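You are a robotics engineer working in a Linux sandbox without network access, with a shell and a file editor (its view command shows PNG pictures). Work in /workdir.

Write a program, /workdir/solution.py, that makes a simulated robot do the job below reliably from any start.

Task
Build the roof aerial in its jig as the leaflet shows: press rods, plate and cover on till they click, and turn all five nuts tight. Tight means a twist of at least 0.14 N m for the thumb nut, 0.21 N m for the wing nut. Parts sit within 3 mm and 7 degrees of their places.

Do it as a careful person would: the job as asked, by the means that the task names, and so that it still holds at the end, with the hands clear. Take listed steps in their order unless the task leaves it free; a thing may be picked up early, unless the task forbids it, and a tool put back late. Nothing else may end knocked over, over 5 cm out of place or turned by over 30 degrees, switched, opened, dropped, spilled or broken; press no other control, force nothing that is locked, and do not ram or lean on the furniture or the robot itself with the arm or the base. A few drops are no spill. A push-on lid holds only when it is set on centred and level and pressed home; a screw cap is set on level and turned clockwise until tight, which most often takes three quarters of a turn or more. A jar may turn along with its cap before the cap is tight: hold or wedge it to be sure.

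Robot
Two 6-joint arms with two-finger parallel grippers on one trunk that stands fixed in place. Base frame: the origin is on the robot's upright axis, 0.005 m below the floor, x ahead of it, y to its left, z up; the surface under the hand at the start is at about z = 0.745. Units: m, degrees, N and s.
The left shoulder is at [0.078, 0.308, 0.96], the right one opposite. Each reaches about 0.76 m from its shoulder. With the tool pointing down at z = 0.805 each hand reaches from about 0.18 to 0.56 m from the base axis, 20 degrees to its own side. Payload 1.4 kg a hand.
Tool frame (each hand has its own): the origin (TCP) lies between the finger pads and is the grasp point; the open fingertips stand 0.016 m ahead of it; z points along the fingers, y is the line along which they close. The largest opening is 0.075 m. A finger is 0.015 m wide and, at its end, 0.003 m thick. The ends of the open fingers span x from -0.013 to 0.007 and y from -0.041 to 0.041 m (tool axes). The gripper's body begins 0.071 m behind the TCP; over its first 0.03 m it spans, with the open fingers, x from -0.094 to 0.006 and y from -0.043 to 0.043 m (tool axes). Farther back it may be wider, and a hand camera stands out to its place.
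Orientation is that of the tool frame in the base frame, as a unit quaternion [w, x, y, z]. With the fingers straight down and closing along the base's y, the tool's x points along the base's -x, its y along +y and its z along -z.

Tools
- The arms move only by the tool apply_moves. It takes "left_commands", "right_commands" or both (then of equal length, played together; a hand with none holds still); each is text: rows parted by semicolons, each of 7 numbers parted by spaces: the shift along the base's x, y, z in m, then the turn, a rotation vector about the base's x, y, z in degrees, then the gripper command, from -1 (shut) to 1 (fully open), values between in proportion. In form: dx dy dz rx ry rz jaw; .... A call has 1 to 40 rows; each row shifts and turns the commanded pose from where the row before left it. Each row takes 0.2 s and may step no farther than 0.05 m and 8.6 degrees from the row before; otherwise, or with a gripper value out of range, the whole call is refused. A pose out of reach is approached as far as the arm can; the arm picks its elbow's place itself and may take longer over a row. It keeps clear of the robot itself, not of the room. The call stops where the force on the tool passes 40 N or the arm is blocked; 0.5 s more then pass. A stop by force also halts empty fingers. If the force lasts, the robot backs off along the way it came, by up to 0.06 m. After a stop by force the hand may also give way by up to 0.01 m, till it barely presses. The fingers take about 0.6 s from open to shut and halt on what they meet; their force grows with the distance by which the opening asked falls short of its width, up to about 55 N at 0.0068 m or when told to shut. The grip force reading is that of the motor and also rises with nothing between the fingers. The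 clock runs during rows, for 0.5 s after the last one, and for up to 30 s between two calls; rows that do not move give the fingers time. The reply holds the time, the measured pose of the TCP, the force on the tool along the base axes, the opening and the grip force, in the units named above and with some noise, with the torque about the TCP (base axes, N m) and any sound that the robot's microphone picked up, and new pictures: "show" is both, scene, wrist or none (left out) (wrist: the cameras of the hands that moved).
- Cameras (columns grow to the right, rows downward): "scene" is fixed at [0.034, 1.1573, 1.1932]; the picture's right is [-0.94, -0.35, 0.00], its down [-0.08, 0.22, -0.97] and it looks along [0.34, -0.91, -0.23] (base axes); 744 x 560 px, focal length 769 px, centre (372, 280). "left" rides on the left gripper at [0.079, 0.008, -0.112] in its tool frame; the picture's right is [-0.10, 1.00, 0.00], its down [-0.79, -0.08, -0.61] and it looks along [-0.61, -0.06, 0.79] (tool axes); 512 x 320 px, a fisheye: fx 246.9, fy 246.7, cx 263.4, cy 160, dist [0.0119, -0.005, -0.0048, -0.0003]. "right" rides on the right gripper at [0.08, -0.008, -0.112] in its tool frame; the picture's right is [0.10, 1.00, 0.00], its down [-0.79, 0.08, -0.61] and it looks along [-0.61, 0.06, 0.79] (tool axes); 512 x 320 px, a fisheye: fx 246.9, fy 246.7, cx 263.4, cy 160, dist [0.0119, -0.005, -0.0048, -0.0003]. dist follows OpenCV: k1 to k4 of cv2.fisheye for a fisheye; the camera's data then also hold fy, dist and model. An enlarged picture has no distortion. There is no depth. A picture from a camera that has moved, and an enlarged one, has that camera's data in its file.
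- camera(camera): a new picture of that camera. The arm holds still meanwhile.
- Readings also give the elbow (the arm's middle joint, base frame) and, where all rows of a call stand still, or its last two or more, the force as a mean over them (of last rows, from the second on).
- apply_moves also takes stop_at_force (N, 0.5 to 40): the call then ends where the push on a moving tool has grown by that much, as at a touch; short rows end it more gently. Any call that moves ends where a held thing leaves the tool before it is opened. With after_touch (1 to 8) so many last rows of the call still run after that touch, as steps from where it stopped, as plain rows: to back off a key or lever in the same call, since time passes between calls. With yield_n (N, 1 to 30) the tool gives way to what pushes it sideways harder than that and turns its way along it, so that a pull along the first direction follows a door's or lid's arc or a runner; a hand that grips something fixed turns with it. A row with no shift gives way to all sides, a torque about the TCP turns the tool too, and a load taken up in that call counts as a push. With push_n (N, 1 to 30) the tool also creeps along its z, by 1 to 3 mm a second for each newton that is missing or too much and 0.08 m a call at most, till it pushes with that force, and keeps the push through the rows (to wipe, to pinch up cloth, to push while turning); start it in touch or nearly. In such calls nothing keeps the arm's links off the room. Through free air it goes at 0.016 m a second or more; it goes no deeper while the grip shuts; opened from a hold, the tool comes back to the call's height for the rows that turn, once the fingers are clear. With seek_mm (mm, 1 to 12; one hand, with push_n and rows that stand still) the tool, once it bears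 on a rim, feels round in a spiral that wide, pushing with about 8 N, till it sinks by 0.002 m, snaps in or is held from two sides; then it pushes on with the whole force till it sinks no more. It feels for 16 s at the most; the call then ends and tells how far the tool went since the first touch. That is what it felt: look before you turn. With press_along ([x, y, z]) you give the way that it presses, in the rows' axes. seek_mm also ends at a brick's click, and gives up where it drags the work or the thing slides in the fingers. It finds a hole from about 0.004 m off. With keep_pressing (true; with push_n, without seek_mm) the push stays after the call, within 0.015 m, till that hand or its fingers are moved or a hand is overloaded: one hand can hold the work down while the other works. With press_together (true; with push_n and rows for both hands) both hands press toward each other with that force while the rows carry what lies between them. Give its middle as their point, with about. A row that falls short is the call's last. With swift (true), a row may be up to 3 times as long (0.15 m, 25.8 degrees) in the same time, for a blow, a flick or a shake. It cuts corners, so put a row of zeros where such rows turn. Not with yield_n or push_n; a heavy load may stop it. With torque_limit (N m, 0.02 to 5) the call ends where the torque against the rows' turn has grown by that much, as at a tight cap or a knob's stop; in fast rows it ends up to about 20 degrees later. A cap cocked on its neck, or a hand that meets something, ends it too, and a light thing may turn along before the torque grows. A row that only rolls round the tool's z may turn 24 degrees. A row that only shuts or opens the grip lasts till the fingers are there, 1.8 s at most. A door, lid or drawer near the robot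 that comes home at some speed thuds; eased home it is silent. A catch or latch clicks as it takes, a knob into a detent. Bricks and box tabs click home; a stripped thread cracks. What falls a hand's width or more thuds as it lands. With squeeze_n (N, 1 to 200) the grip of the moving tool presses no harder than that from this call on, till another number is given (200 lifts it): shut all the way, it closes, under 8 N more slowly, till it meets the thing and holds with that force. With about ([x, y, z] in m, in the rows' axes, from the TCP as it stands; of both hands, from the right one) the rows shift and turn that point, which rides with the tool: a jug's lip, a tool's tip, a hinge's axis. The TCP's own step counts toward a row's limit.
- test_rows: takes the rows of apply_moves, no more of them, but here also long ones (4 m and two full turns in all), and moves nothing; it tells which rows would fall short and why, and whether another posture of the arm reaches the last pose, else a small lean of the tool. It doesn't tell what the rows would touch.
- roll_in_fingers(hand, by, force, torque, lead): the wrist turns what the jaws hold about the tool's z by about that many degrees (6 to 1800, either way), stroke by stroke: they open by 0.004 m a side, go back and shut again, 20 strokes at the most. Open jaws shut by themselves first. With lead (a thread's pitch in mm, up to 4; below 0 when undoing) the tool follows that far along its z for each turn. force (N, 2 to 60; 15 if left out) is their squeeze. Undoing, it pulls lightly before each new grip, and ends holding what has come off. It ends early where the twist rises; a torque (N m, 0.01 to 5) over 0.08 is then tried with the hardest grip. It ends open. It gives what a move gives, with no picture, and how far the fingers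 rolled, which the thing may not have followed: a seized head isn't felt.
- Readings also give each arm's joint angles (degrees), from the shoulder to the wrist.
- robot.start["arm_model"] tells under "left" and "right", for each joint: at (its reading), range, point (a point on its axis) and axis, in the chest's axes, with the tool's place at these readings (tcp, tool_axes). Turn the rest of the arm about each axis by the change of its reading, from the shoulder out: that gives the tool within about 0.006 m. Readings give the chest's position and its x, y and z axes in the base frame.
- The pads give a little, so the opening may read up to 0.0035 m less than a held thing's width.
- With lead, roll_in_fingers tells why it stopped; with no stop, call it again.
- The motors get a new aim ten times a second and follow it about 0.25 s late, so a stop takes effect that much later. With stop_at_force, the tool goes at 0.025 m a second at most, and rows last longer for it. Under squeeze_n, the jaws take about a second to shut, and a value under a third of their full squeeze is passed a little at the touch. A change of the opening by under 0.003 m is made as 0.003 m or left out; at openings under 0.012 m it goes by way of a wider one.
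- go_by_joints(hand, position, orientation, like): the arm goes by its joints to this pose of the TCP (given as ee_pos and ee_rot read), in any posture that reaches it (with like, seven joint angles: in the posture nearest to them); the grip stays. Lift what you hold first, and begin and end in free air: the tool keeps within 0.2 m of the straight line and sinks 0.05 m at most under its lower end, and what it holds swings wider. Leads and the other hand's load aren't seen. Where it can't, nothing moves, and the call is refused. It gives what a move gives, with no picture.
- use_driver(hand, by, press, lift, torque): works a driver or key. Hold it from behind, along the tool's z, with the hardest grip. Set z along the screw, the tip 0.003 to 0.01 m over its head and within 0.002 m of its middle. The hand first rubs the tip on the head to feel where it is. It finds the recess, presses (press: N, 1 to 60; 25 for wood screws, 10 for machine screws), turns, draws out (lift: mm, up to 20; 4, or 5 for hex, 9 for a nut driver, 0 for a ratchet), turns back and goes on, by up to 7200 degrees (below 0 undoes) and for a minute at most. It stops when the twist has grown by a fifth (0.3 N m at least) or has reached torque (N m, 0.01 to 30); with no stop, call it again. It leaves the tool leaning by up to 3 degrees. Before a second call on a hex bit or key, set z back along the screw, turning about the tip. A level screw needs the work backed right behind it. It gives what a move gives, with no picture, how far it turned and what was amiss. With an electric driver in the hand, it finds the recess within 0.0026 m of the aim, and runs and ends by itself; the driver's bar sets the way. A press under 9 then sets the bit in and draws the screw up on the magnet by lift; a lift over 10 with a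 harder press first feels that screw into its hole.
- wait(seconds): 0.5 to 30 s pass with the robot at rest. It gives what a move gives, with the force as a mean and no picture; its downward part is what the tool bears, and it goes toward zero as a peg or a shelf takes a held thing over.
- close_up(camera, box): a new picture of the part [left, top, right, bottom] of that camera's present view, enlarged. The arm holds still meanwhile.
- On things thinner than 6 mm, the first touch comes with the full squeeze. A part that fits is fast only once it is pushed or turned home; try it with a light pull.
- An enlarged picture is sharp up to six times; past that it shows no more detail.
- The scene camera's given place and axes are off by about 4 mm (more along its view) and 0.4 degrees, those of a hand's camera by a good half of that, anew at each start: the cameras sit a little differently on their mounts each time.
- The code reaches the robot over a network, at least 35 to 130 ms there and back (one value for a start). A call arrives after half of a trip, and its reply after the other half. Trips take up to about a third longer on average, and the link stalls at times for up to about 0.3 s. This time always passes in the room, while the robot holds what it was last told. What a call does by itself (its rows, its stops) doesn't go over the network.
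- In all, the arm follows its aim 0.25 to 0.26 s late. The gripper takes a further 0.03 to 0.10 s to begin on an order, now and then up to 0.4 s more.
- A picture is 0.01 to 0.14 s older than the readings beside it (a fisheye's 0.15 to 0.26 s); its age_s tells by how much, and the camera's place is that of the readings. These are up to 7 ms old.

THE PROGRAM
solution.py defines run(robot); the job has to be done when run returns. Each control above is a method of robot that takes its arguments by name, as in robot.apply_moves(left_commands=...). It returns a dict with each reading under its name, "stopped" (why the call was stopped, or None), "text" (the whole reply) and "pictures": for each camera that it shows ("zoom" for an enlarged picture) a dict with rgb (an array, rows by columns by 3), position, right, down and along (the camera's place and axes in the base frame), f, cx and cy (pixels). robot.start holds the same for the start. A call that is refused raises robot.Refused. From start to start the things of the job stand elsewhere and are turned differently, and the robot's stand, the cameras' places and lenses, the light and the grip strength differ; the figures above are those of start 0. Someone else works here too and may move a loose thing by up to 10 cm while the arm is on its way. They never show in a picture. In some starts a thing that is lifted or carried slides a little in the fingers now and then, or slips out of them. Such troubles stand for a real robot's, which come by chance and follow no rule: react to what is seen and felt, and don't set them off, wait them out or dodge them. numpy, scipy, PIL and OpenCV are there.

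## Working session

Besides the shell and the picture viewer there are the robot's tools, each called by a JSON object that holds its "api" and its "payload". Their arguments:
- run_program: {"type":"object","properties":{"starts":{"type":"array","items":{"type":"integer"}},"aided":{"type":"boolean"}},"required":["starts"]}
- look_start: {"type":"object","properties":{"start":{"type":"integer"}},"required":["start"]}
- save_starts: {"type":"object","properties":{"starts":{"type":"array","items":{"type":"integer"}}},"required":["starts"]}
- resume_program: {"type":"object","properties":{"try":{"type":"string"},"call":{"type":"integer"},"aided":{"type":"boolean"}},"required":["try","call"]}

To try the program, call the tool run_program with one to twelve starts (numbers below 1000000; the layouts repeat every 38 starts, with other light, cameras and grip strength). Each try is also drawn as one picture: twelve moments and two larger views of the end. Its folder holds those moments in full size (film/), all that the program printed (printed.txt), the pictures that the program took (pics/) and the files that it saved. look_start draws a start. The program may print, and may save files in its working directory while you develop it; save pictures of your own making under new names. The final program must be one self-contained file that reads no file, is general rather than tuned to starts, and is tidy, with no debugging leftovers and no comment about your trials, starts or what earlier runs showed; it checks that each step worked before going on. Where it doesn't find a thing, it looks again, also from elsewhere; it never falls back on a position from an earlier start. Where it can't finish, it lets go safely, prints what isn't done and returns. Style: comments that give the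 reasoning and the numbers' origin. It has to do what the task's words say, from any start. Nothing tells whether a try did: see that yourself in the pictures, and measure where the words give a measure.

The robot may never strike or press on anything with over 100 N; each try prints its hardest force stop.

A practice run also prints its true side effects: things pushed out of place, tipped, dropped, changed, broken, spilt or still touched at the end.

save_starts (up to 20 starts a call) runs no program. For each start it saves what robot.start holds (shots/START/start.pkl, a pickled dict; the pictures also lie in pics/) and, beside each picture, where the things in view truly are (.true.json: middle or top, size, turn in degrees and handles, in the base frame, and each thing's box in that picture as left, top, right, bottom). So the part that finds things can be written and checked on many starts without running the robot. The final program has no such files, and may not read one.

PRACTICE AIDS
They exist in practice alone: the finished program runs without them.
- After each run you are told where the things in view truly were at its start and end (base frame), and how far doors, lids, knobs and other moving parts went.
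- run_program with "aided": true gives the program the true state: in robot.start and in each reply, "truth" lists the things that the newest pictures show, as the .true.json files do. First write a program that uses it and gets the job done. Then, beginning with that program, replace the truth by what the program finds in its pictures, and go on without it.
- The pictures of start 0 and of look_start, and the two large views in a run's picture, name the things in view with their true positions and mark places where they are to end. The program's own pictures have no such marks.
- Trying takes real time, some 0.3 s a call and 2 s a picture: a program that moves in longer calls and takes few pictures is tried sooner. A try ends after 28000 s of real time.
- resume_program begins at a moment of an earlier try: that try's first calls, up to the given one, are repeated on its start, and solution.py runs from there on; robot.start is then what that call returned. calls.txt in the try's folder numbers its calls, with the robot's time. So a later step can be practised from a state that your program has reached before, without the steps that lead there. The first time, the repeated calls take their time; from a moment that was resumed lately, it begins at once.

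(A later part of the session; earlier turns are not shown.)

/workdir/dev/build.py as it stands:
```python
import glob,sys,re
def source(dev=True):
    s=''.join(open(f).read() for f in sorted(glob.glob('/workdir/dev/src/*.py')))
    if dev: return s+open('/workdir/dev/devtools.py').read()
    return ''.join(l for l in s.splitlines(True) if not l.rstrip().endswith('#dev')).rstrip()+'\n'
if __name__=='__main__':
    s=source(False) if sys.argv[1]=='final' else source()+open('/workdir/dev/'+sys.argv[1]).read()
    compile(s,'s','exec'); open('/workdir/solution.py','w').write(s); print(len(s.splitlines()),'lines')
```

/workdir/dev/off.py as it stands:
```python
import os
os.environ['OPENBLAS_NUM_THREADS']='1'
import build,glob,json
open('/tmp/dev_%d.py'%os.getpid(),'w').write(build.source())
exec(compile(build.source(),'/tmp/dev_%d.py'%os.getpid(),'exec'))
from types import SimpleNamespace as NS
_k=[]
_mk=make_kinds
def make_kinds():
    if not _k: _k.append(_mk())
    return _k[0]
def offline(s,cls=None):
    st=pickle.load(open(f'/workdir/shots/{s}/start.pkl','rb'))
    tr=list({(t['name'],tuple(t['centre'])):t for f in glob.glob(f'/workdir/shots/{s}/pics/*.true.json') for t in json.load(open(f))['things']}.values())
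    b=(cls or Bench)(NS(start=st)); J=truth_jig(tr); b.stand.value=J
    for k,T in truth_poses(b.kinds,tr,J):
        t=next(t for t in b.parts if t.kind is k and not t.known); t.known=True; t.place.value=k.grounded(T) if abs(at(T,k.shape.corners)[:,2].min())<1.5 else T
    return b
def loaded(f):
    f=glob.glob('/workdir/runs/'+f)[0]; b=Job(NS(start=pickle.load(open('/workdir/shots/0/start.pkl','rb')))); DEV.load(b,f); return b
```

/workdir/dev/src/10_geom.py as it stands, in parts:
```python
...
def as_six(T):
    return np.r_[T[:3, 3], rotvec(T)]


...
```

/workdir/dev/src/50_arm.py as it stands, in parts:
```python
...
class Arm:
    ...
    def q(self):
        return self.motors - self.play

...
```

View /workdir/dev/m.png

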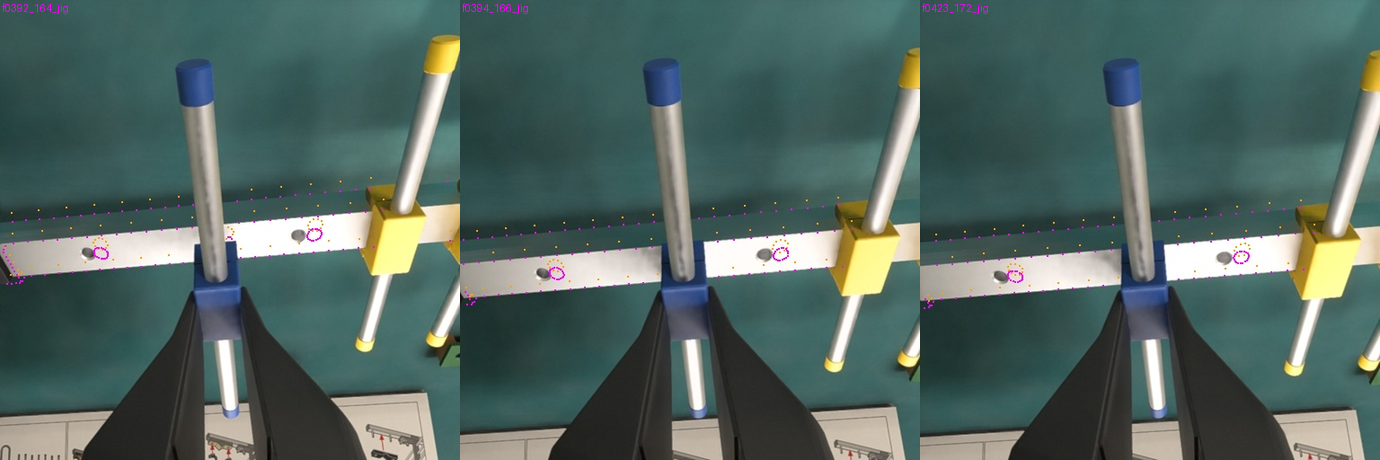

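```bash
cd /workdir/dev; cat > t10.py <<'E'
from off import *
np.set_printoptions(precision=2)
for run in ('031_start1','031_start5'):
  for f in sorted(glob.glob(f'/workdir/runs/{run}/state_*'),key=lambda f:int(f[:-4].split('_')[-1]))[:14]:
    if f.split('_')[-2] not in('s','k0','k2','k4','k5','k6','k9','k11','k12'): continue
    b=loaded(f.split('runs/')[1]); a=b.arms[0]
    print(f.split('/')[-1][6:-4],'q',a.q.round(),'zero',a.zero.value,'give',a.give.value[1:5],'slack',as_six(a.slack.value)[:3].round(1),'\n       trim',a.trim.ravel())
E
python t10.py; grep " l jig" ../runs/031_start1/out.txt | sed 's/  */ /g; s/ [0-9]*s w[0-9]*//' | awk 'NR<=44' | cut -c1-90 | sed 's/ fit [0-9]* l jig//' | paste - -
```

```text
s_72 q [34.  0. 88. 80. -0.  0.] zero [ 0.52  0.49  0.06  4.37  1.16 -3.  ] give [0.07 0.07 1.24 0.67] slack [-0.  0.  0.] 
       trim [ 0.22 -0.14  0.01 -0.07 -0.08 -0.12  0.02 -0.01 -0.05 -0.02  0.02 -0.02]
k0_122 q [-12.  29.  91.  47.  -1.   6.] zero [ 0.54  0.5  -0.41  4.78  1.13 -3.03] give [0.07 0.07 1.18 0.73] slack [-0.6 -0.1  0.1] 
       trim [ 0.02 -0.09 -0.11 -0.01 -0.08 -0.09  0.05  0.02 -0.02  0.03  0.02 -0.02]
k2_215 q [-23.  35.  81.  51.  -1.   2.] zero [ 0.44  0.54  0.03  4.48  1.17 -3.1 ] give [0.07 0.06 1.1  0.67] slack [-0.4 -0.  -0. ] 
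       trim [-0.01 -0.44  0.35 -0.33  0.1   0.11  0.05 -0.    0.05  0.13  0.05 -0.  ]
k4_306 q [-30.  46.  63.  59.   1.  24.] zero [ 0.33  1.26 -0.66  4.91  1.31 -3.19] give [0.07 0.03 0.64 0.53] slack [0.4 0.4 0.3] 
       trim [ 0.01 -0.65  0.71 -0.61  0.08  0.07  0.06 -0.01  0.11  0.17  0.05  0.  ]
k5_333 q [35. -0. 88. 80.  0.  0.] zero [ 0.34  1.29 -0.66  4.91  1.31 -3.18] give [0.07 0.03 0.63 0.53] slack [0. 0. 0.] 
       trim [ 0.08 -0.59  0.65 -0.66  0.05  0.03  0.07 -0.02  0.09  0.17  0.05  0.01]
k6_1891 q [-45.  54.  51.  69.   5. -96.] zero [-0.56  2.25 -1.54  5.03  1.47 -2.54] give [ 0.14 -0.05  0.66  0.21] slack [ 1.1 -1.8  0.2] 
       trim [-0.25 -1.9   2.7  -0.95 -0.01  0.03  0.14 -0.22 -0.33 -0.2   0.04  0.03]
k9_2187 q [ 11.  29. 109.  21. -11. -30.] zero [-0.68  2.21 -1.6   5.12  1.47 -2.14] give [ 0.14 -0.06  0.77  0.31] slack [-0.1  0.  -0.1] 
       trim [ 0.04 -1.54  2.2  -0.55 -0.15 -0.3   0.17 -0.29 -0.49 -0.18  0.06 -0.02]
s_76 q [35. -0. 88. 80.  0. -0.] zero [ 0.01 -0.15  0.29  2.06 -0.31 -0.45] give [0.05 0.06 0.35 0.64] slack [-0. -0. -0.] 
       trim [ 0.04 -0.02 -0.05  0.   -0.   -0.13 -0.01  0.   -0.   -0.    0.01 -0.01]
k0_111 q [-21.  26.  95.  48.   0.   1.] zero [ 0.01 -0.16  0.33  2.1  -0.26 -0.43] give [0.04 0.06 0.55 0.67] slack [0.1 0.1 0.1] 
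       trim [ 0.07 -0.2   0.13 -0.14 -0.   -0.11 -0.01  0.01 -0.01  0.02  0.01 -0.02]
k2_177 q [-32.  32.  87.  51.  -0.  -3.] zero [ 0.01 -0.33  0.18  2.28 -0.25 -0.34] give [0.04 0.08 0.56 0.66] slack [0.3 0.4 0. ] 
       trim [ 0.11 -0.21  0.19 -0.19 -0.08 -0.08 -0.02  0.01 -0.03  0.03  0.01 -0.03]
k4_253 q [-40.  41.  71.  57.   1.   6.] zero [-0.01 -0.25  0.13  2.29 -0.25 -0.33] give [0.05 0.08 0.5  0.67] slack [0.1 0.2 0.2] 
       trim [ 0.11 -0.36  0.42 -0.45 -0.12 -0.11 -0.02  0.04  0.    0.07  0.   -0.02]
k5_302 q [35. -0. 88. 80.  0.  0.] zero [ 0.03 -0.29  0.07  2.32 -0.25 -0.34] give [0.05 0.09 0.49 0.66] slack [-0.  0. -0.] 
       trim [ 0.19 -0.16  0.04 -0.21 -0.12 -0.11  0.01 -0.02 -0.06  0.07  0.   -0.02]
k6_730 q [35. -0. 89. 80.  0.  0.] zero [ 0.01 -0.06  0.09  2.32 -0.21 -0.21] give [0.05 0.06 0.76 0.96] slack [0. 0. 0.] 
       trim [ 0.35 -0.13  0.07 -0.13 -0.09 -0.38  0.01 -0.19 -0.18  0.09  0.05 -0.02]
k9_836 q [-51.  53.  53.  57. -14. -42.] zero [ 0.01 -0.19  0.22  2.23 -0.27 -0.24] give [0.05 0.06 0.75 1.16] slack [1.2 0.8 0.1] 
       trim [ 0.43 -0.17  0.21 -0.16 -0.13 -0.46 -0.   -0.2  -0.21  0.09  0.04 -0.03]
k11_1092 q [35.  0. 88. 80. -0. -1.] zero [ 0.02 -0.56  0.44  2.2  -0.35 -0.35] give [0.06 0.06 0.77 1.15] slack [ 0.  0. -0.] 
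       trim [ 0.23 -0.31  0.28 -0.21  0.04 -0.15 -0.01 -0.19 -0.2   0.08  0.01 -0.06]
k12_1469 q [34.  0. 89. 79.  0.  0.] zero [-0.02 -0.79  0.56  2.13 -0.4  -0.35] give [0.07 0.07 0.74 1.29] slack [-0.  0. -0.] 
       trim [ 0.34 -1.2   1.47 -0.59 -0.09  0.04  0.05 -0.24 -0.21  0.19  0.04 -0.02]
[5] sc 0.82 len 546 d [-0.1 0.7 -0.5] [-0.3 -1.9 0. ] sur 0.69	[16] sc 0.81 len 475 d [-7.1 -1.5 -3.6] [-0.4 -1.8 0. ] sur 2.78
[24] sc 0.82 len 655 d [2. 1. 0.6] [ 0. -0.2 0. ] sur 2.54	[31] sc 0.83 len 356 d [ 0.7 0.2 -0.3] [ 0. -0.1 -0.1] sur 1.24
[35] sc 0.81 len 519 d [-1.6 1.2 -0.4] [ 0.1 -0. 0. ] sur 1.19	[41] sc 0.81 len 804 d [-0.8 0.3 -0.1] [ 0. -0. -0.1] sur 1.94
[48] sc 0.82 len 497 d [ 0.5 -0.1 0.7] [-0. -0.1 -0.1] sur 1.24	[82] sc 0.8 len 292 d [-1.4 -0.5 -0.9] [-0. 0. 0.1] sur 2.08
[84] sc 0.8 len 273 d [ 0.5 -0.5 -0.3] [-0. -0. -0.] sur 1.2	[93] sc 0.78 len 259 d [-0.3 -1.5 0.2] [-0. -0.1 -0. ] sur 2.88
[103] sc 0.78 len 269 d [ 0.4 -0.9 0.1] [-0. -0.1 -0. ] sur 1.67	[108] sc 0.79 len 283 d [ 0.3 -0.2 0. ] [-0. -0.1 -0. ] sur 0.82
[110] sc 0.8 len 300 d [ 1.1 0.8 -0.4] [-0. -0.1 -0.1] sur 1.98	[122] sc 0.8 len 331 d [-1.8 0.4 0.1] [-0. 0.1 0.1] sur 2.38
[149] sc 0.78 len 280 d [ 1.4 0.8 -0.6] [-0.1 -0. 0. ] sur 3.09	[151] sc 0.8 len 269 d [-1.1 0.2 -1.3] [-0. -0. 0.1] sur 2.8
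[158] sc 0.8 len 234 d [ 0.4 -0.7 0.4] [ 0. -0. 0.] sur 1.62	[164] sc 0.8 len 259 d [-1.1 0.4 0.3] [0. 0. 0.1] sur 1.62
[166] sc 0.78 len 318 d [-0.2 -1.1 -0.5] [ 0. -0. -0.1] sur 2.7	[180] sc 0.8 len 337 d [-0.4 0.2 -0.2] [-0. 0.1 0.1] sur 0.81
[189] sc 0.8 len 247 d [ 0.8 -0.1 -1. ] [-0.1 -0. 0. ] sur 2.31	[191] sc 0.8 len 231 d [ 0.1 0. -0.5] [-0. -0. 0.] sur 1.03
[199] sc 0.8 len 234 d [ 1.2 -0.1 0.2] [ 0. -0. -0.] sur 2.07	[201] sc 0.8 len 241 d [-0.3 -0.4 -0.4] [ 0.1 0. -0.2] sur 2.99
[215] sc 0.82 len 253 d [-0.4 0.2 -0.3] [-0. 0. 0.1] sur 1.01	[224] sc 0.7 len 216 d [ 1.6 -2.1 1.6] [ 0. -0. -0.1] sur 5.22
[226] sc 0.8 len 215 d [ 0.5 -1. -1.4] [-0. -0.1 -0.1] sur 2.88	[232] sc 0.8 len 204 d [ 1.4 -1.5 0.3] [ 0. -0.1 -0.1] sur 3.9
[242] sc 0.8 len 213 d [ 3.3 -1.9 0.9] [-0. -0.1 -0.1] sur 7.25	[244] sc 0.8 len 234 d [-0.8 1.3 -1.6] [ 0. -0. -0.] sur 4.4
[254] sc 0.82 len 248 d [-0. 0.1 -0.3] [-0. -0. 0.1] sur 1.11	[268] sc 0.47 len 197 d [ 3.6 -0.1 2. ] [-0. -0. -0.] sur 7.37
[270] sc 0.47 len 180 d [ 1.8 -0.2 1.6] [-0. -0. -0.1] sur 5.39	[280] sc 0.81 len 182 d [ 0.8 -1.8 0.3] [-0. -0.1 -0.1] sur 4.12
[286] sc 0.75 len 181 d [ 0.6 -1.9 1.2] [ 0.1 -0. -0.1] sur 5.26	[292] sc 0.81 len 179 d [ 1.2 -1.5 0.6] [ 0. -0.1 -0.1] sur 4.1
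[294] sc 0.79 len 189 d [-0.9 0.6 -1. ] [-0. -0. 0.] sur 3.34	[306] sc 0.82 len 173 d [ 0.4 -0.1 0.2] [ 0. -0. -0.] sur 1.17
[392] sc 0.48 len 229 d [ 3.3 -0.4 2.3] [ 0. -0. -0.1] sur 7.45	[394] sc 0.49 len 200 d [2.4 0.1 2.2] [-0. -0. 0.] sur 9.5
[403] sc 0.49 len 194 d [ 0.8 -0.8 1.1] [ 0. -0.1 -0. ] sur 3.29	[413] sc 0.51 len 202 d [ 1.7 -0.1 1.3] [ 0. -0. -0.1] sur 4.75
[423] sc 0.49 len 199 d [ 2.2 -0.5 1.9] [-0. -0. -0.] sur 6.96	[433] sc 0.49 len 197 d [ 1. -0. 1.] [ 0. -0.1 -0.1] sur 3.17
```

```bash
cd /workdir/dev; ls; wc -l src/*; cat build.py; cat r7.py; ls ../runs | tail -20
```

```text
D.json
D2.json
__pycache__
a.png
all.sh
build.py
c10.txt
cal1.py
cal2.py
cal3.py
cal4.py
cal5.py
devtools.py
e.py
ed.py
jl.py
k1.py
k2.py
lay.py
lay2.py
lay3.py
leaf.py
lib0.py
m.png
meas.py
meas2.py
mont.py
off.py
pm.py
r1.py
r2.py
r3.py
r4.py
r5.py
r6.py
r7.py
sfm1.py
sfm2.py
src
t1.py
t10.py
t2.py
t3.py
t4.py
t5.py
t6.py
t7.py
t8.py
t9.py
tcol.py
tplan.py
v.sh
    97 src/10_geom.py
   148 src/20_shape.py
   140 src/25_parts.py
   125 src/30_view.py
    92 src/40_belief.py
   308 src/50_arm.py
   137 src/55_kinds.py
   112 src/60_sight.py
   222 src/65_bench.py
   178 src/70_plan.py
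   235 src/75_survey.py
   126 src/80_handle.py
   115 src/85_build.py
   123 src/87_screw.py
   103 src/90_job.py
  2261 total
import glob,sys,re
def source(dev=True):
    s=''.join(open(f).read() for f in sorted(glob.glob('/workdir/dev/src/*.py')))
    if dev: return s+open('/workdir/dev/devtools.py').read()
    return ''.join(l for l in s.splitlines(True) if not l.rstrip().endswith('#dev')).rstrip()+'\n'
if __name__=='__main__':
    s=source(False) if sys.argv[1]=='final' else source()+open('/workdir/dev/'+sys.argv[1]).read()
    compile(s,'s','exec'); open('/workdir/solution.py','w').write(s); print(len(s.splitlines()),'lines')
def run(robot):
    DEV.out=open('out.txt','w')
    import traceback
    b=Job(Spy(robot))
    try:
        b.find_jig(); b.search(); DEV.check(b); DEV.save(b,'s')
        bad=0
        for k in range(len(STEPS)):
            DEV.say('STEP',k,STEPS[k].kind)
            try: b.take_step(STEPS[k:])
            except Exception:
                DEV.say(traceback.format_exc()); bad+=1
                if bad>2: break
            DEV.save(b,'k%d'%k)
            if os.path.exists('/workdir/STOP'): break
        for a in b.arms: b.park(a)
    except Exception: DEV.say(traceback.format_exc())
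015_start45
016_start3
016_start45
017_start45
018_start45
019_start45
020_start10
020_start45
021_start10
022_start10
023_start10
024_start10
025_start45
026_start10
027_start10
028_start10
029_start10
030_start10
031_start1
031_start5
```

```bash
cd /workdir/dev; cat src/10_geom.py src/40_belief.py
```

```text
import copy
import functools
import itertools
import re
from collections import namedtuple

import cv2
import numpy as np
from scipy.spatial import ConvexHull, KDTree
from scipy.spatial.transform import Rotation


class Mishap(Exception):
    """Something didn't go as expected; the step starts over."""


class GiveUp(Exception):
    """A step can't be done."""


# ----------------------------------------------------------------------------
# Poses: 4 x 4 matrices. Lengths are in mm and angles in degrees throughout;
# only the calls to the robot are in metres.
# ----------------------------------------------------------------------------

X, Y, Z = np.eye(3)
RAD = np.pi / 180
norm = np.linalg.norm


def unit(v):
    return v / (norm(v, axis=-1, keepdims=True) + 1e-12)


def shift(x=0.0, y=0.0, z=0.0):
    T = np.eye(4)
    T[:3, 3] = x, y, z
    return T


def turn(rotvec):
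    T = np.eye(4)
    T[:3, :3] = cv2.Rodrigues(np.asarray(rotvec, float) * RAD)[0]
    return T


def turn_about(point, rotvec):
    return shift(*point) @ turn(rotvec) @ shift(*-np.asarray(point))


def rotvec(T):
    return Rotation.from_matrix(T[:3, :3]).as_rotvec() / RAD


def inv(T):
    out = np.eye(4)
    out[:3, :3] = T[:3, :3].T
    out[:3, 3] = -T[:3, :3].T @ T[:3, 3]
    return out


def nudge(six):
    """The pose for a small shift (first three numbers) and turn (last three)."""
    T = turn(six[3:])
    T[:3, 3] = six[:3]
    return T


def as_six(T):
    return np.r_[T[:3, 3], rotvec(T)]


def carry(T):
    """The 6 x 6 matrix A with T @ nudge(v) = nudge(A @ v) @ T for small v."""
    R = T[:3, :3]
    x, y, z = T[:3, 3] * RAD
    A = np.zeros((6, 6))
    A[:3, :3] = A[3:, 3:] = R
    A[:3, 3:] = np.array([[0, -z, y], [z, 0, -x], [-y, x, 0]]) @ R
    return A


def at(T, points):
    return np.asarray(points) @ T[:3, :3].T + T[:3, 3]


def angle(a, b):
    return np.arccos(np.clip(unit(a) @ unit(b), -1, 1)) / RAD


def bearing(v):
    return np.arctan2(v[1], v[0]) / RAD


def wrap(a, period=360):
    return (a + period / 2) % period - period / 2

# ----------------------------------------------------------------------------
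# One Kalman filter holds all that is known only roughly: where the jig and the
# parts are, and by how much each arm and its camera differ from their readings.
# ----------------------------------------------------------------------------

class Estimate:
    """A pose T, and how it is nudged when the filter's unknowns change (J)."""

    __array_ufunc__ = None

    def __init__(self, T, J):
        self.T, self.J = T, J

    def __matmul__(self, other):
        if isinstance(other, Estimate):
            return Estimate(self.T @ other.T, carry(inv(other.T)) @ self.J + other.J)
        return Estimate(self.T @ other, carry(inv(other)) @ self.J)

    def __rmatmul__(self, other):
        return Estimate(other @ self.T, self.J)

    def inverse(self):
        return Estimate(inv(self.T), -carry(self.T) @ self.J)


class Unknown:
    """A pose or six numbers, with their rows in the filter."""

    def __init__(self, belief, value, spread):
        self.belief = belief
        self.rows = slice(6 * len(belief.unknowns), 6 * len(belief.unknowns) + 6)
        self.J = np.eye(len(belief.P))[self.rows]
        belief.unknowns.append(self)
        self.reset(value, spread)

    def estimate(self):
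        return Estimate(self.value, self.J)

    def reset(self, value, spread):
        """Starts afresh from a value, or from an Estimate with all its ties."""
        P = self.belief.P
        self.value, J = (value.T, value.J) if isinstance(value, Estimate) else (value, 0 * self.J)
        P[self.rows] = J @ P
        P[:, self.rows] = P @ J.T
        self.loosen(spread)

    def loosen(self, spread):
        self.belief.P[self.rows, self.rows] += covariance(spread)

    def fade(self, keep, spread):
        """Lets a small pose forget its past, at a steady overall spread."""
        self.reset(Estimate(nudge(keep * as_six(self.value)), keep * self.J),
                   covariance(spread) * (1 - keep ** 2))


def covariance(spread, axes=None):
    """From six standard deviations, given in the axes of a pose if need be."""
    C = np.diag(np.square(spread, dtype=float)) if np.ndim(spread) == 1 else spread
    return C if axes is None else carry(axes) @ C @ carry(axes).T


def about(mm, degrees):
    return np.repeat([mm, degrees], 3)


class Belief:
    def __init__(self, size):
        self.P = np.zeros((6 * size, 6 * size))
        self.unknowns = []

    def spread(self, estimate):
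        return estimate.J @ self.P @ estimate.J.T

    def surprise(self, estimate, measured, noise):
        """By how many standard deviations a measured pose differs."""
        miss = as_six(inv(estimate.T) @ measured)
        return np.sqrt(miss @ np.linalg.solve(self.spread(estimate) + noise, miss))

    def update(self, predict, measured, noise):
        """Takes in a measured pose; in rounds, as the first errors are some degrees."""
        total = np.zeros(len(self.P))
        for _ in range(3):
            estimate = predict()
            gain = self.P @ estimate.J.T @ np.linalg.inv(self.spread(estimate) + noise)
            step = gain @ (as_six(inv(estimate.T) @ measured) + estimate.J @ total) - total
            total += step
            for u in self.unknowns:
                u.value = u.value @ nudge(step[u.rows]) if u.value.ndim == 2 else u.value + step[u.rows]
        self.P -= gain @ (estimate.J @ self.P)
        self.P[:] = (self.P + self.P.T) / 2
```

```bash
cd /workdir/dev; cat src/50_arm.py
```

```text
# ----------------------------------------------------------------------------
# The arms
# ----------------------------------------------------------------------------

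# Each joint's place on the link before it and its axis, from robot.start["arm_model"].
LINKS = [((0, 0, 0), Z), ((20, 0, 0), Y), ((0, 0, 264), Y),
         ((-60, 0, 245), Y), ((0, 0, 74), -X), ((0, 0, 0), -Z)]
WRIST_TO_TCP = np.array([44, 0, 166.3])
# The joints' ranges less a little; the elbow is straight at 13.8 degrees.
LOWEST = np.array([-140, -85, 17, -87, -87, -117])
HIGHEST = np.array([140, 115, 160, 87, 87, 117])
# N m for each degree by which a joint is kept from its aim, from pressing on the mat.
STIFFNESS = np.array([80, 80, 80, 10, 10, 10]) * RAD
# The play by which a link trails its motor, and the links' masses (link, kg, place);
# both from fitting the camera's true poses to the readings.
BACKLASH = np.array([0.155, 0.05, 0.05, 0.05, 0.05, 0.05])
MASSES = [(1, 1.3, (0, 0, 130)), (2, 0.9, (-50, 0, 120)), (3, 0.45, (0, 0, 55)),
          (4, 0.36, (0, 0, 0)), (5, 0.7, (0, 0, 70))]
# A joint's miss that isn't worth a move, as each move comes with noise of its own.
NEAR_ENOUGH = np.array([0.04, 0.04, 0.04, 0.1, 0.12, 0.2])
# What that fit leaves unexplained at the tool.
SLACK = about(0.4, 0.08)

WIDEST = 75
EMPTY = 2  # a narrower gap holds nothing: the thinnest grip is 6 mm, and the pads give 3.5
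FINGERTIP = 16


def finger_piece(*sections):
    return Solid([(x, y, z) for z, back, thick in sections for x in (back, 6.5) for y in (0, thick)])


# The finger on the tool's +y side when shut: a blade that grows to a wide root.
FINGER = Shape([finger_piece((16, -5, 2.4), (0, -18, 5), (-12, -29, 7)),
                finger_piece((-12, -29, 7), (-42, -61, 16.5), (-55, -75, 20.5), (-68, -75, 20.5)),
                finger_piece((-42, -61, 16.5), (-53, -94.5, 20), (-68, -94.5, 20))], spacing=8)
# The gripper's body, the wrist, the camera's stalk and the camera.
PALM = Shape([box((-94.5, 6.5), 43, (-88, -63)), tube((-44, 0, -88), (-44, 0, -195), 31),
              box((-20, 80), 13, (-129, -115)), box((71, 105), 22, (-139, -105))], spacing=8)


def links(q):
    """The poses of the six links and of the tool, from the shoulder."""
    poses = [np.eye(4)]
    for (place, axis), a in zip(LINKS, q):
        poses.append(poses[-1] @ shift(*place) @ turn(axis * a))
    return poses[1:] + [poses[-1] @ shift(*WRIST_TO_TCP)]


def jacobian(q):
    """The tool's nudge, in its own axes, for one degree of each joint."""
    *poses, tool = links(q)
    return np.array([carry(inv(tool) @ T)[:, 3:] @ axis for T, (_, axis) in zip(poses, LINKS)]).T


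def gravity(q):
    """The torque (N m) that the arm's weight puts on each joint."""
    poses = np.array(links(q)[:6])
    axes = np.einsum("nij,nj->ni", poses[:, :3, :3], [axis for _, axis in LINKS])
    torque = np.zeros(6)
    for k, kg, place in MASSES:
        lever = (at(poses[k], place) - poses[:, :3, 3]) / 1000
        torque[:k + 1] += 9.8 * kg * (lever[:, 0] * axes[:, 1] - lever[:, 1] * axes[:, 0])[:k + 1]
    return torque


def joint_angles(T):
    """The angles for one or many tool poses; out of reach, the elbow comes out straight."""
    R = T[..., :3, :3]
    wrist = T[..., :3, 3] - R @ WRIST_TO_TCP
    q0 = np.arctan2(wrist[..., 1], wrist[..., 0])
    c, s = np.cos(q0)[..., None], np.sin(q0)[..., None]
    out, side = c * R[..., 0, :] + s * R[..., 1, :], c * R[..., 1, :] - s * R[..., 0, :]
    q4 = np.arcsin(side[..., 2].clip(-1, 1))
    q5 = np.arctan2(-side[..., 0], side[..., 1])
    pitch = (np.arctan2(out[..., 2], R[..., 2, 2]) + 1) % (2 * np.pi) - 1
    r = np.hypot(wrist[..., 0], wrist[..., 1]) - 20 - 74 * np.sin(pitch)
    z = wrist[..., 2] - 74 * np.cos(pitch)
    upper, fore = 264, np.hypot(245, 60)
    bend = np.arccos(((r * r + z * z - upper ** 2 - fore ** 2) / (2 * upper * fore)).clip(-1, 1))
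    q1 = np.arctan2(r, z) - np.arctan2(fore * np.sin(bend), upper + fore * np.cos(bend))
    q2 = bend + np.arctan2(60, 245)
    return np.stack([q0, q1, q2, pitch - q1 - q2, q4, q5], -1) / RAD


def rotation_of(columns):
    u, _, vt = np.linalg.svd(np.array(columns).T)
    T = np.eye(4)
    T[:3, :3] = u @ vt
    return T


def eased(count):
    """Fractions of a way, closer together at both ends so that the soft arm doesn't swing."""
    steps = np.minimum(np.minimum(np.arange(count) + 1, count - np.arange(count) - 0.3), 2)
    return np.cumsum(steps) / steps.sum()


class Arm:
    """One arm: where its tool truly is, and moves to true poses in the world."""

    def __init__(self, robot, side, belief, jig, heard):
        self.robot, self.side, self.jig, self.heard = robot, side, jig, heard
        self.sign = s = 1 if side == "left" else -1
        self.shoulder = shift(60, 300 * s, 960)
        # The camera's given pose on the tool, to more digits than the data sheet has.
        place = (80.44, 8.36, -111.5) if s > 0 else (78.65, -8.27, -112.97)
        self.given_mount = shift(*place) @ rotation_of(
            [(-0.0975 * s, 0.9952, 0), (-0.7871, -0.0771 * s, -0.612), (-0.6091, -0.0597 * s, 0.7909)])
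        # The readings are off by how the arm is bolted on, by each joint's zero and
        # by how far its gears give under load (degrees for each N m).
        self.root = Unknown(belief, self.shoulder, about(4, 0.7))
        self.zero = Unknown(belief, np.zeros(6), [0.8, 0.8, 0.8, 2.5, 2.5, 2.5])
        self.give = Unknown(belief, np.array([0, 0.06, 0.06, 0.65, 0.65, 0]), [0, 0.03, 0.03, 0.3, 0.3, 0])
        self.mount = Unknown(belief, self.given_mount, about(2, 0.3))
        self.slack = Unknown(belief, np.eye(4), SLACK)
        self.aside = np.array([35 * s, 0, 88, 80, 0, 0])  # a posture out of the other arm's way
        self.mat = TEAL
        self.held = None
        self.opening = WIDEST
        self.play = np.zeros(6)  # how far each link trails its motor
        self.trim = np.zeros((2, 6))  # what has been learnt of each joint's droop and friction
        self.motors = None
        self.read(robot.start)
        self.goal = self.q
        self.aim = self.shoulder @ links(self.q)[-1]
        self.adrift = False

    def read(self, reply):
        w, x, y, z = reply[self.side + "_ee_rot"]
        T = shift(*np.multiply(reply[self.side + "_ee_pos"], 1000))
        T[:3, :3] = Rotation.from_quat([x, y, z, w]).as_matrix()
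        self.motors = joint_angles(inv(self.shoulder) @ T)
        self.gap = reply[self.side + "_finger_gap"] * 1000
        self.reply = reply

    @property
    def q(self):
        return self.motors - self.play

    def sag(self, q):
        return self.zero.value + self.give.value * gravity(q)

    def stand(self):
        return inv(self.jig.value) @ self.root.value

    def tool(self):
        true = self.q + self.sag(self.q)
        by_joint = self.zero.J + gravity(self.q)[:, None] * self.give.J
        reach = Estimate(links(true)[-1], jacobian(true) @ by_joint)
        return self.jig.estimate().inverse() @ self.root.estimate() @ reach @ self.slack.estimate()

    def camera(self):
        return self.tool() @ self.mount.estimate()

    def pose(self, q=None):
        q = self.q if q is None else q
        return self.stand() @ links(q + self.sag(q))[-1] @ self.slack.value

    def rough_angles(self, T):
        return joint_angles(inv(self.stand()) @ T) - self.zero.value

    def angles(self, T):
        true = joint_angles(inv(self.stand()) @ T @ inv(self.slack.value))
        return true - self.sag(true - self.zero.value)

    def send(self, aims, **options):
        """Plays one row for each set of joint angles; tells whether all of them ran."""
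        rows = []
        for q in aims:
            T = self.aim if q is None else self.shoulder @ links(q.clip(LOWEST, HIGHEST))[-1]
            step, spin = (T[:3, 3] - self.aim[:3, 3]) / 1000, rotvec(T @ inv(self.aim))
            parts = int(max(norm(step) / 0.049, norm(spin) / 8.5) / (3 if options.get("swift") else 1)) + 1
            row = [*step / parts, *spin / parts, 2 * self.opening / WIDEST - 1]
            rows += [" ".join(f"{v:.6f}" for v in row)] * parts
            self.aim = T
        for first in range(0, len(rows), 40):
            commands = {self.side + "_commands": ";".join(rows[first:first + 40])}
            if not self.take(self.robot.apply_moves(**commands, **options)):
                return False
        return True

    def listen(self, reply):
        self.heard += re.findall(r"\w+", " ".join(re.findall(r"heard:(.*)", reply["text"])))
        return reply

    def take(self, reply):
        before = links(self.q)[-1]
        self.read(reply)
        moved = as_six(inv(before) @ links(self.q)[-1])
        self.slack.fade(0.98 * np.exp(-norm(moved[:3]) / 150 - norm(moved[3:]) / 40), SLACK)
        self.listen(reply)
        short = bool(reply["stopped"]) or "out of reach" in reply["text"]
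        if short:
            # The commanded pose is now known only roughly.
            self.goal, self.aim, self.adrift = self.q, self.shoulder @ links(self.q)[-1], True
        if self.held and self.gap < EMPTY:
            raise Mishap("it has slipped from the fingers")
        return not short

    def follow(self, goals, load=None, touching=False, **options):
        """Goes through joint angles, aiming ahead by what friction holds back.

        load is a force and torque (N, N m, tool axes) for each goal, to bear on whatever is touched.
        """
        aims, q, motors, play = [], self.q, self.motors, self.play
        for k, goal in enumerate(goals):
            # A joint that is near enough gets an aim in the middle of its dead band, and so rests.
            way = np.sign(goal - q) * (abs(goal - q) > NEAR_ENOUGH)
            if k:
                motors, play = q + play, play
            q = np.where(way, goal, q)
            # The dead bands, from the readings at rest; they grow with the load.
            band = np.array([0.25, 0.27, 0.27, 0.33, 0.37, 0.45]) + 0.065 * abs(gravity(goal)) + self.trim[1]
            lead = np.where(way, BACKLASH * way, play)
            aims.append(q + lead + band * way + self.trim[0])
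            if k < len(goals) - 1:
                play = lead
            if load is not None:
                aims[-1] += (load[k] / about(1000 * RAD, 1)) @ jacobian(goal) * (1 / STIFFNESS + self.give.value)
        self.goal = goals[-1]
        first = self.motors  #dev
        done = self.send(aims, **options)
        self.play = (play + self.motors - motors).clip(-BACKLASH, BACKLASH)
        DEV.log.append((self.side, len(goals), first, aims[-1], self.motors, q + lead, way, band, self.trim.copy(), touching or load is not None))  #dev
        if done and not touching and load is None:
            miss = (q + lead - self.motors).clip(-1, 1) * abs(way)
            self.trim += [0.25 * miss, 0.04 * miss * way]
        return done

    def glide(self, *poses, pace=12, **options):
        """Goes in straight lines through poses, by about pace mm a row."""
        goals, start = [], self.pose()
        for T in poses:
            way = as_six(inv(start) @ T)
            count = max(norm(way[:3]) / pace, norm(way[3:]) / 7)
            goals += [self.angles(start @ nudge(way * t)) for t in eased(int(count * 1.3) + 1)]
            start = T
        # The last row is doubled, so that the arm is at rest for the next picture.
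        return self.follow(goals + goals[-1:], **options)

    def bear_down(self, poses, forces, point, **options):
        """Goes through poses, a row each, pressing down with so many newtons at a point of the tool."""
        pushes = [-force * T[2, :3] for T, force in zip(poses, forces)]
        load = [np.r_[push, np.cross(point / 1000, push)] for push in pushes]
        return self.follow([self.angles(T) for T in poses], load, **options)

    def swing(self, *stops):
        """Goes quickly through free air, by way of joint angles."""
        goals, start = [], self.q
        for stop in stops:
            way = jacobian((start + stop) / 2) @ (stop - start)
            count = max(norm(way[:3]) / 42, norm(way[3:]) / 18, abs(stop - start)[:5].max() / 8)
            goals += [start + (stop - start) * t for t in eased(int(count + 2.2))]
            start = stop
        return self.follow(goals, swift=True)

    def settle(self, T, sideways, upright, points=(Z * FINGERTIP,), tries=6):
        """Closes in on a pose till these points of the tool miss it by no more than so many mm."""
        for _ in range(tries):
            miss = at(self.pose(), points) - at(T, points)
            if norm(miss[:, :2], axis=1).max() < sideways and abs(miss[:, 2].mean()) < upright:
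                break
            self.glide(T)
        DEV.say("   settle", _, (at(self.pose(), points) - at(T, points)).ravel())  #dev

    def regain(self):
        """Sets the commanded pose outright after a call that was cut short; in free air only."""
        if self.adrift:
            x, y, z, w = Rotation.from_matrix(self.aim[:3, :3]).as_quat()
            try:
                self.adrift = not self.take(self.robot.go_by_joints(
                    hand=self.side, position=list(self.aim[:3, 3] / 1000), orientation=[w, x, y, z],
                    like=self.reply[self.side + "_joint angles"]))
            except self.robot.Refused:
                pass

    def jaws(self, opening):
        self.opening = float(np.clip(opening, 0, WIDEST))
        self.send([None])

    def grips(self, grip):
        """Whether the shut fingers are as far apart as they should be for a grip."""
        return max(EMPTY, grip.width - 6) < self.gap < grip.width + 3

    def snap(self, frame=None):
        """A picture from the hand camera, enlarged to a frame if one is given."""
        if frame is None:
            reply = self.robot.camera(camera=self.side)
        else:
            reply = self.robot.close_up(camera=self.side, box=[int(v) for v in frame])
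        data = self.listen(reply)["pictures"][self.side if frame is None else "zoom"]
        # The camera's data hold the tool's reading to one more digit than a move's reply.
        given = shift(*np.multiply(data["position"], 1000)) @ rotation_of(
            [data["right"], data["down"], data["along"]])
        self.motors = joint_angles(inv(self.shoulder) @ given @ inv(self.given_mount))
        return Picture(data)

    def hides(self, points, margin=2.5):
        """Which points, in the camera's axes, lie behind the gripper."""
        points, eye = at(self.mount.value, points), self.mount.value[:3, 3]
        hidden = PALM.hides(points, eye, margin, 1)
        for s in SIDES:
            mirror, apart = np.array([1, s, 1]), Y * self.gap / 2
            hidden |= FINGER.hides(points * mirror - apart, eye * mirror - apart, margin)
        return hidden
```

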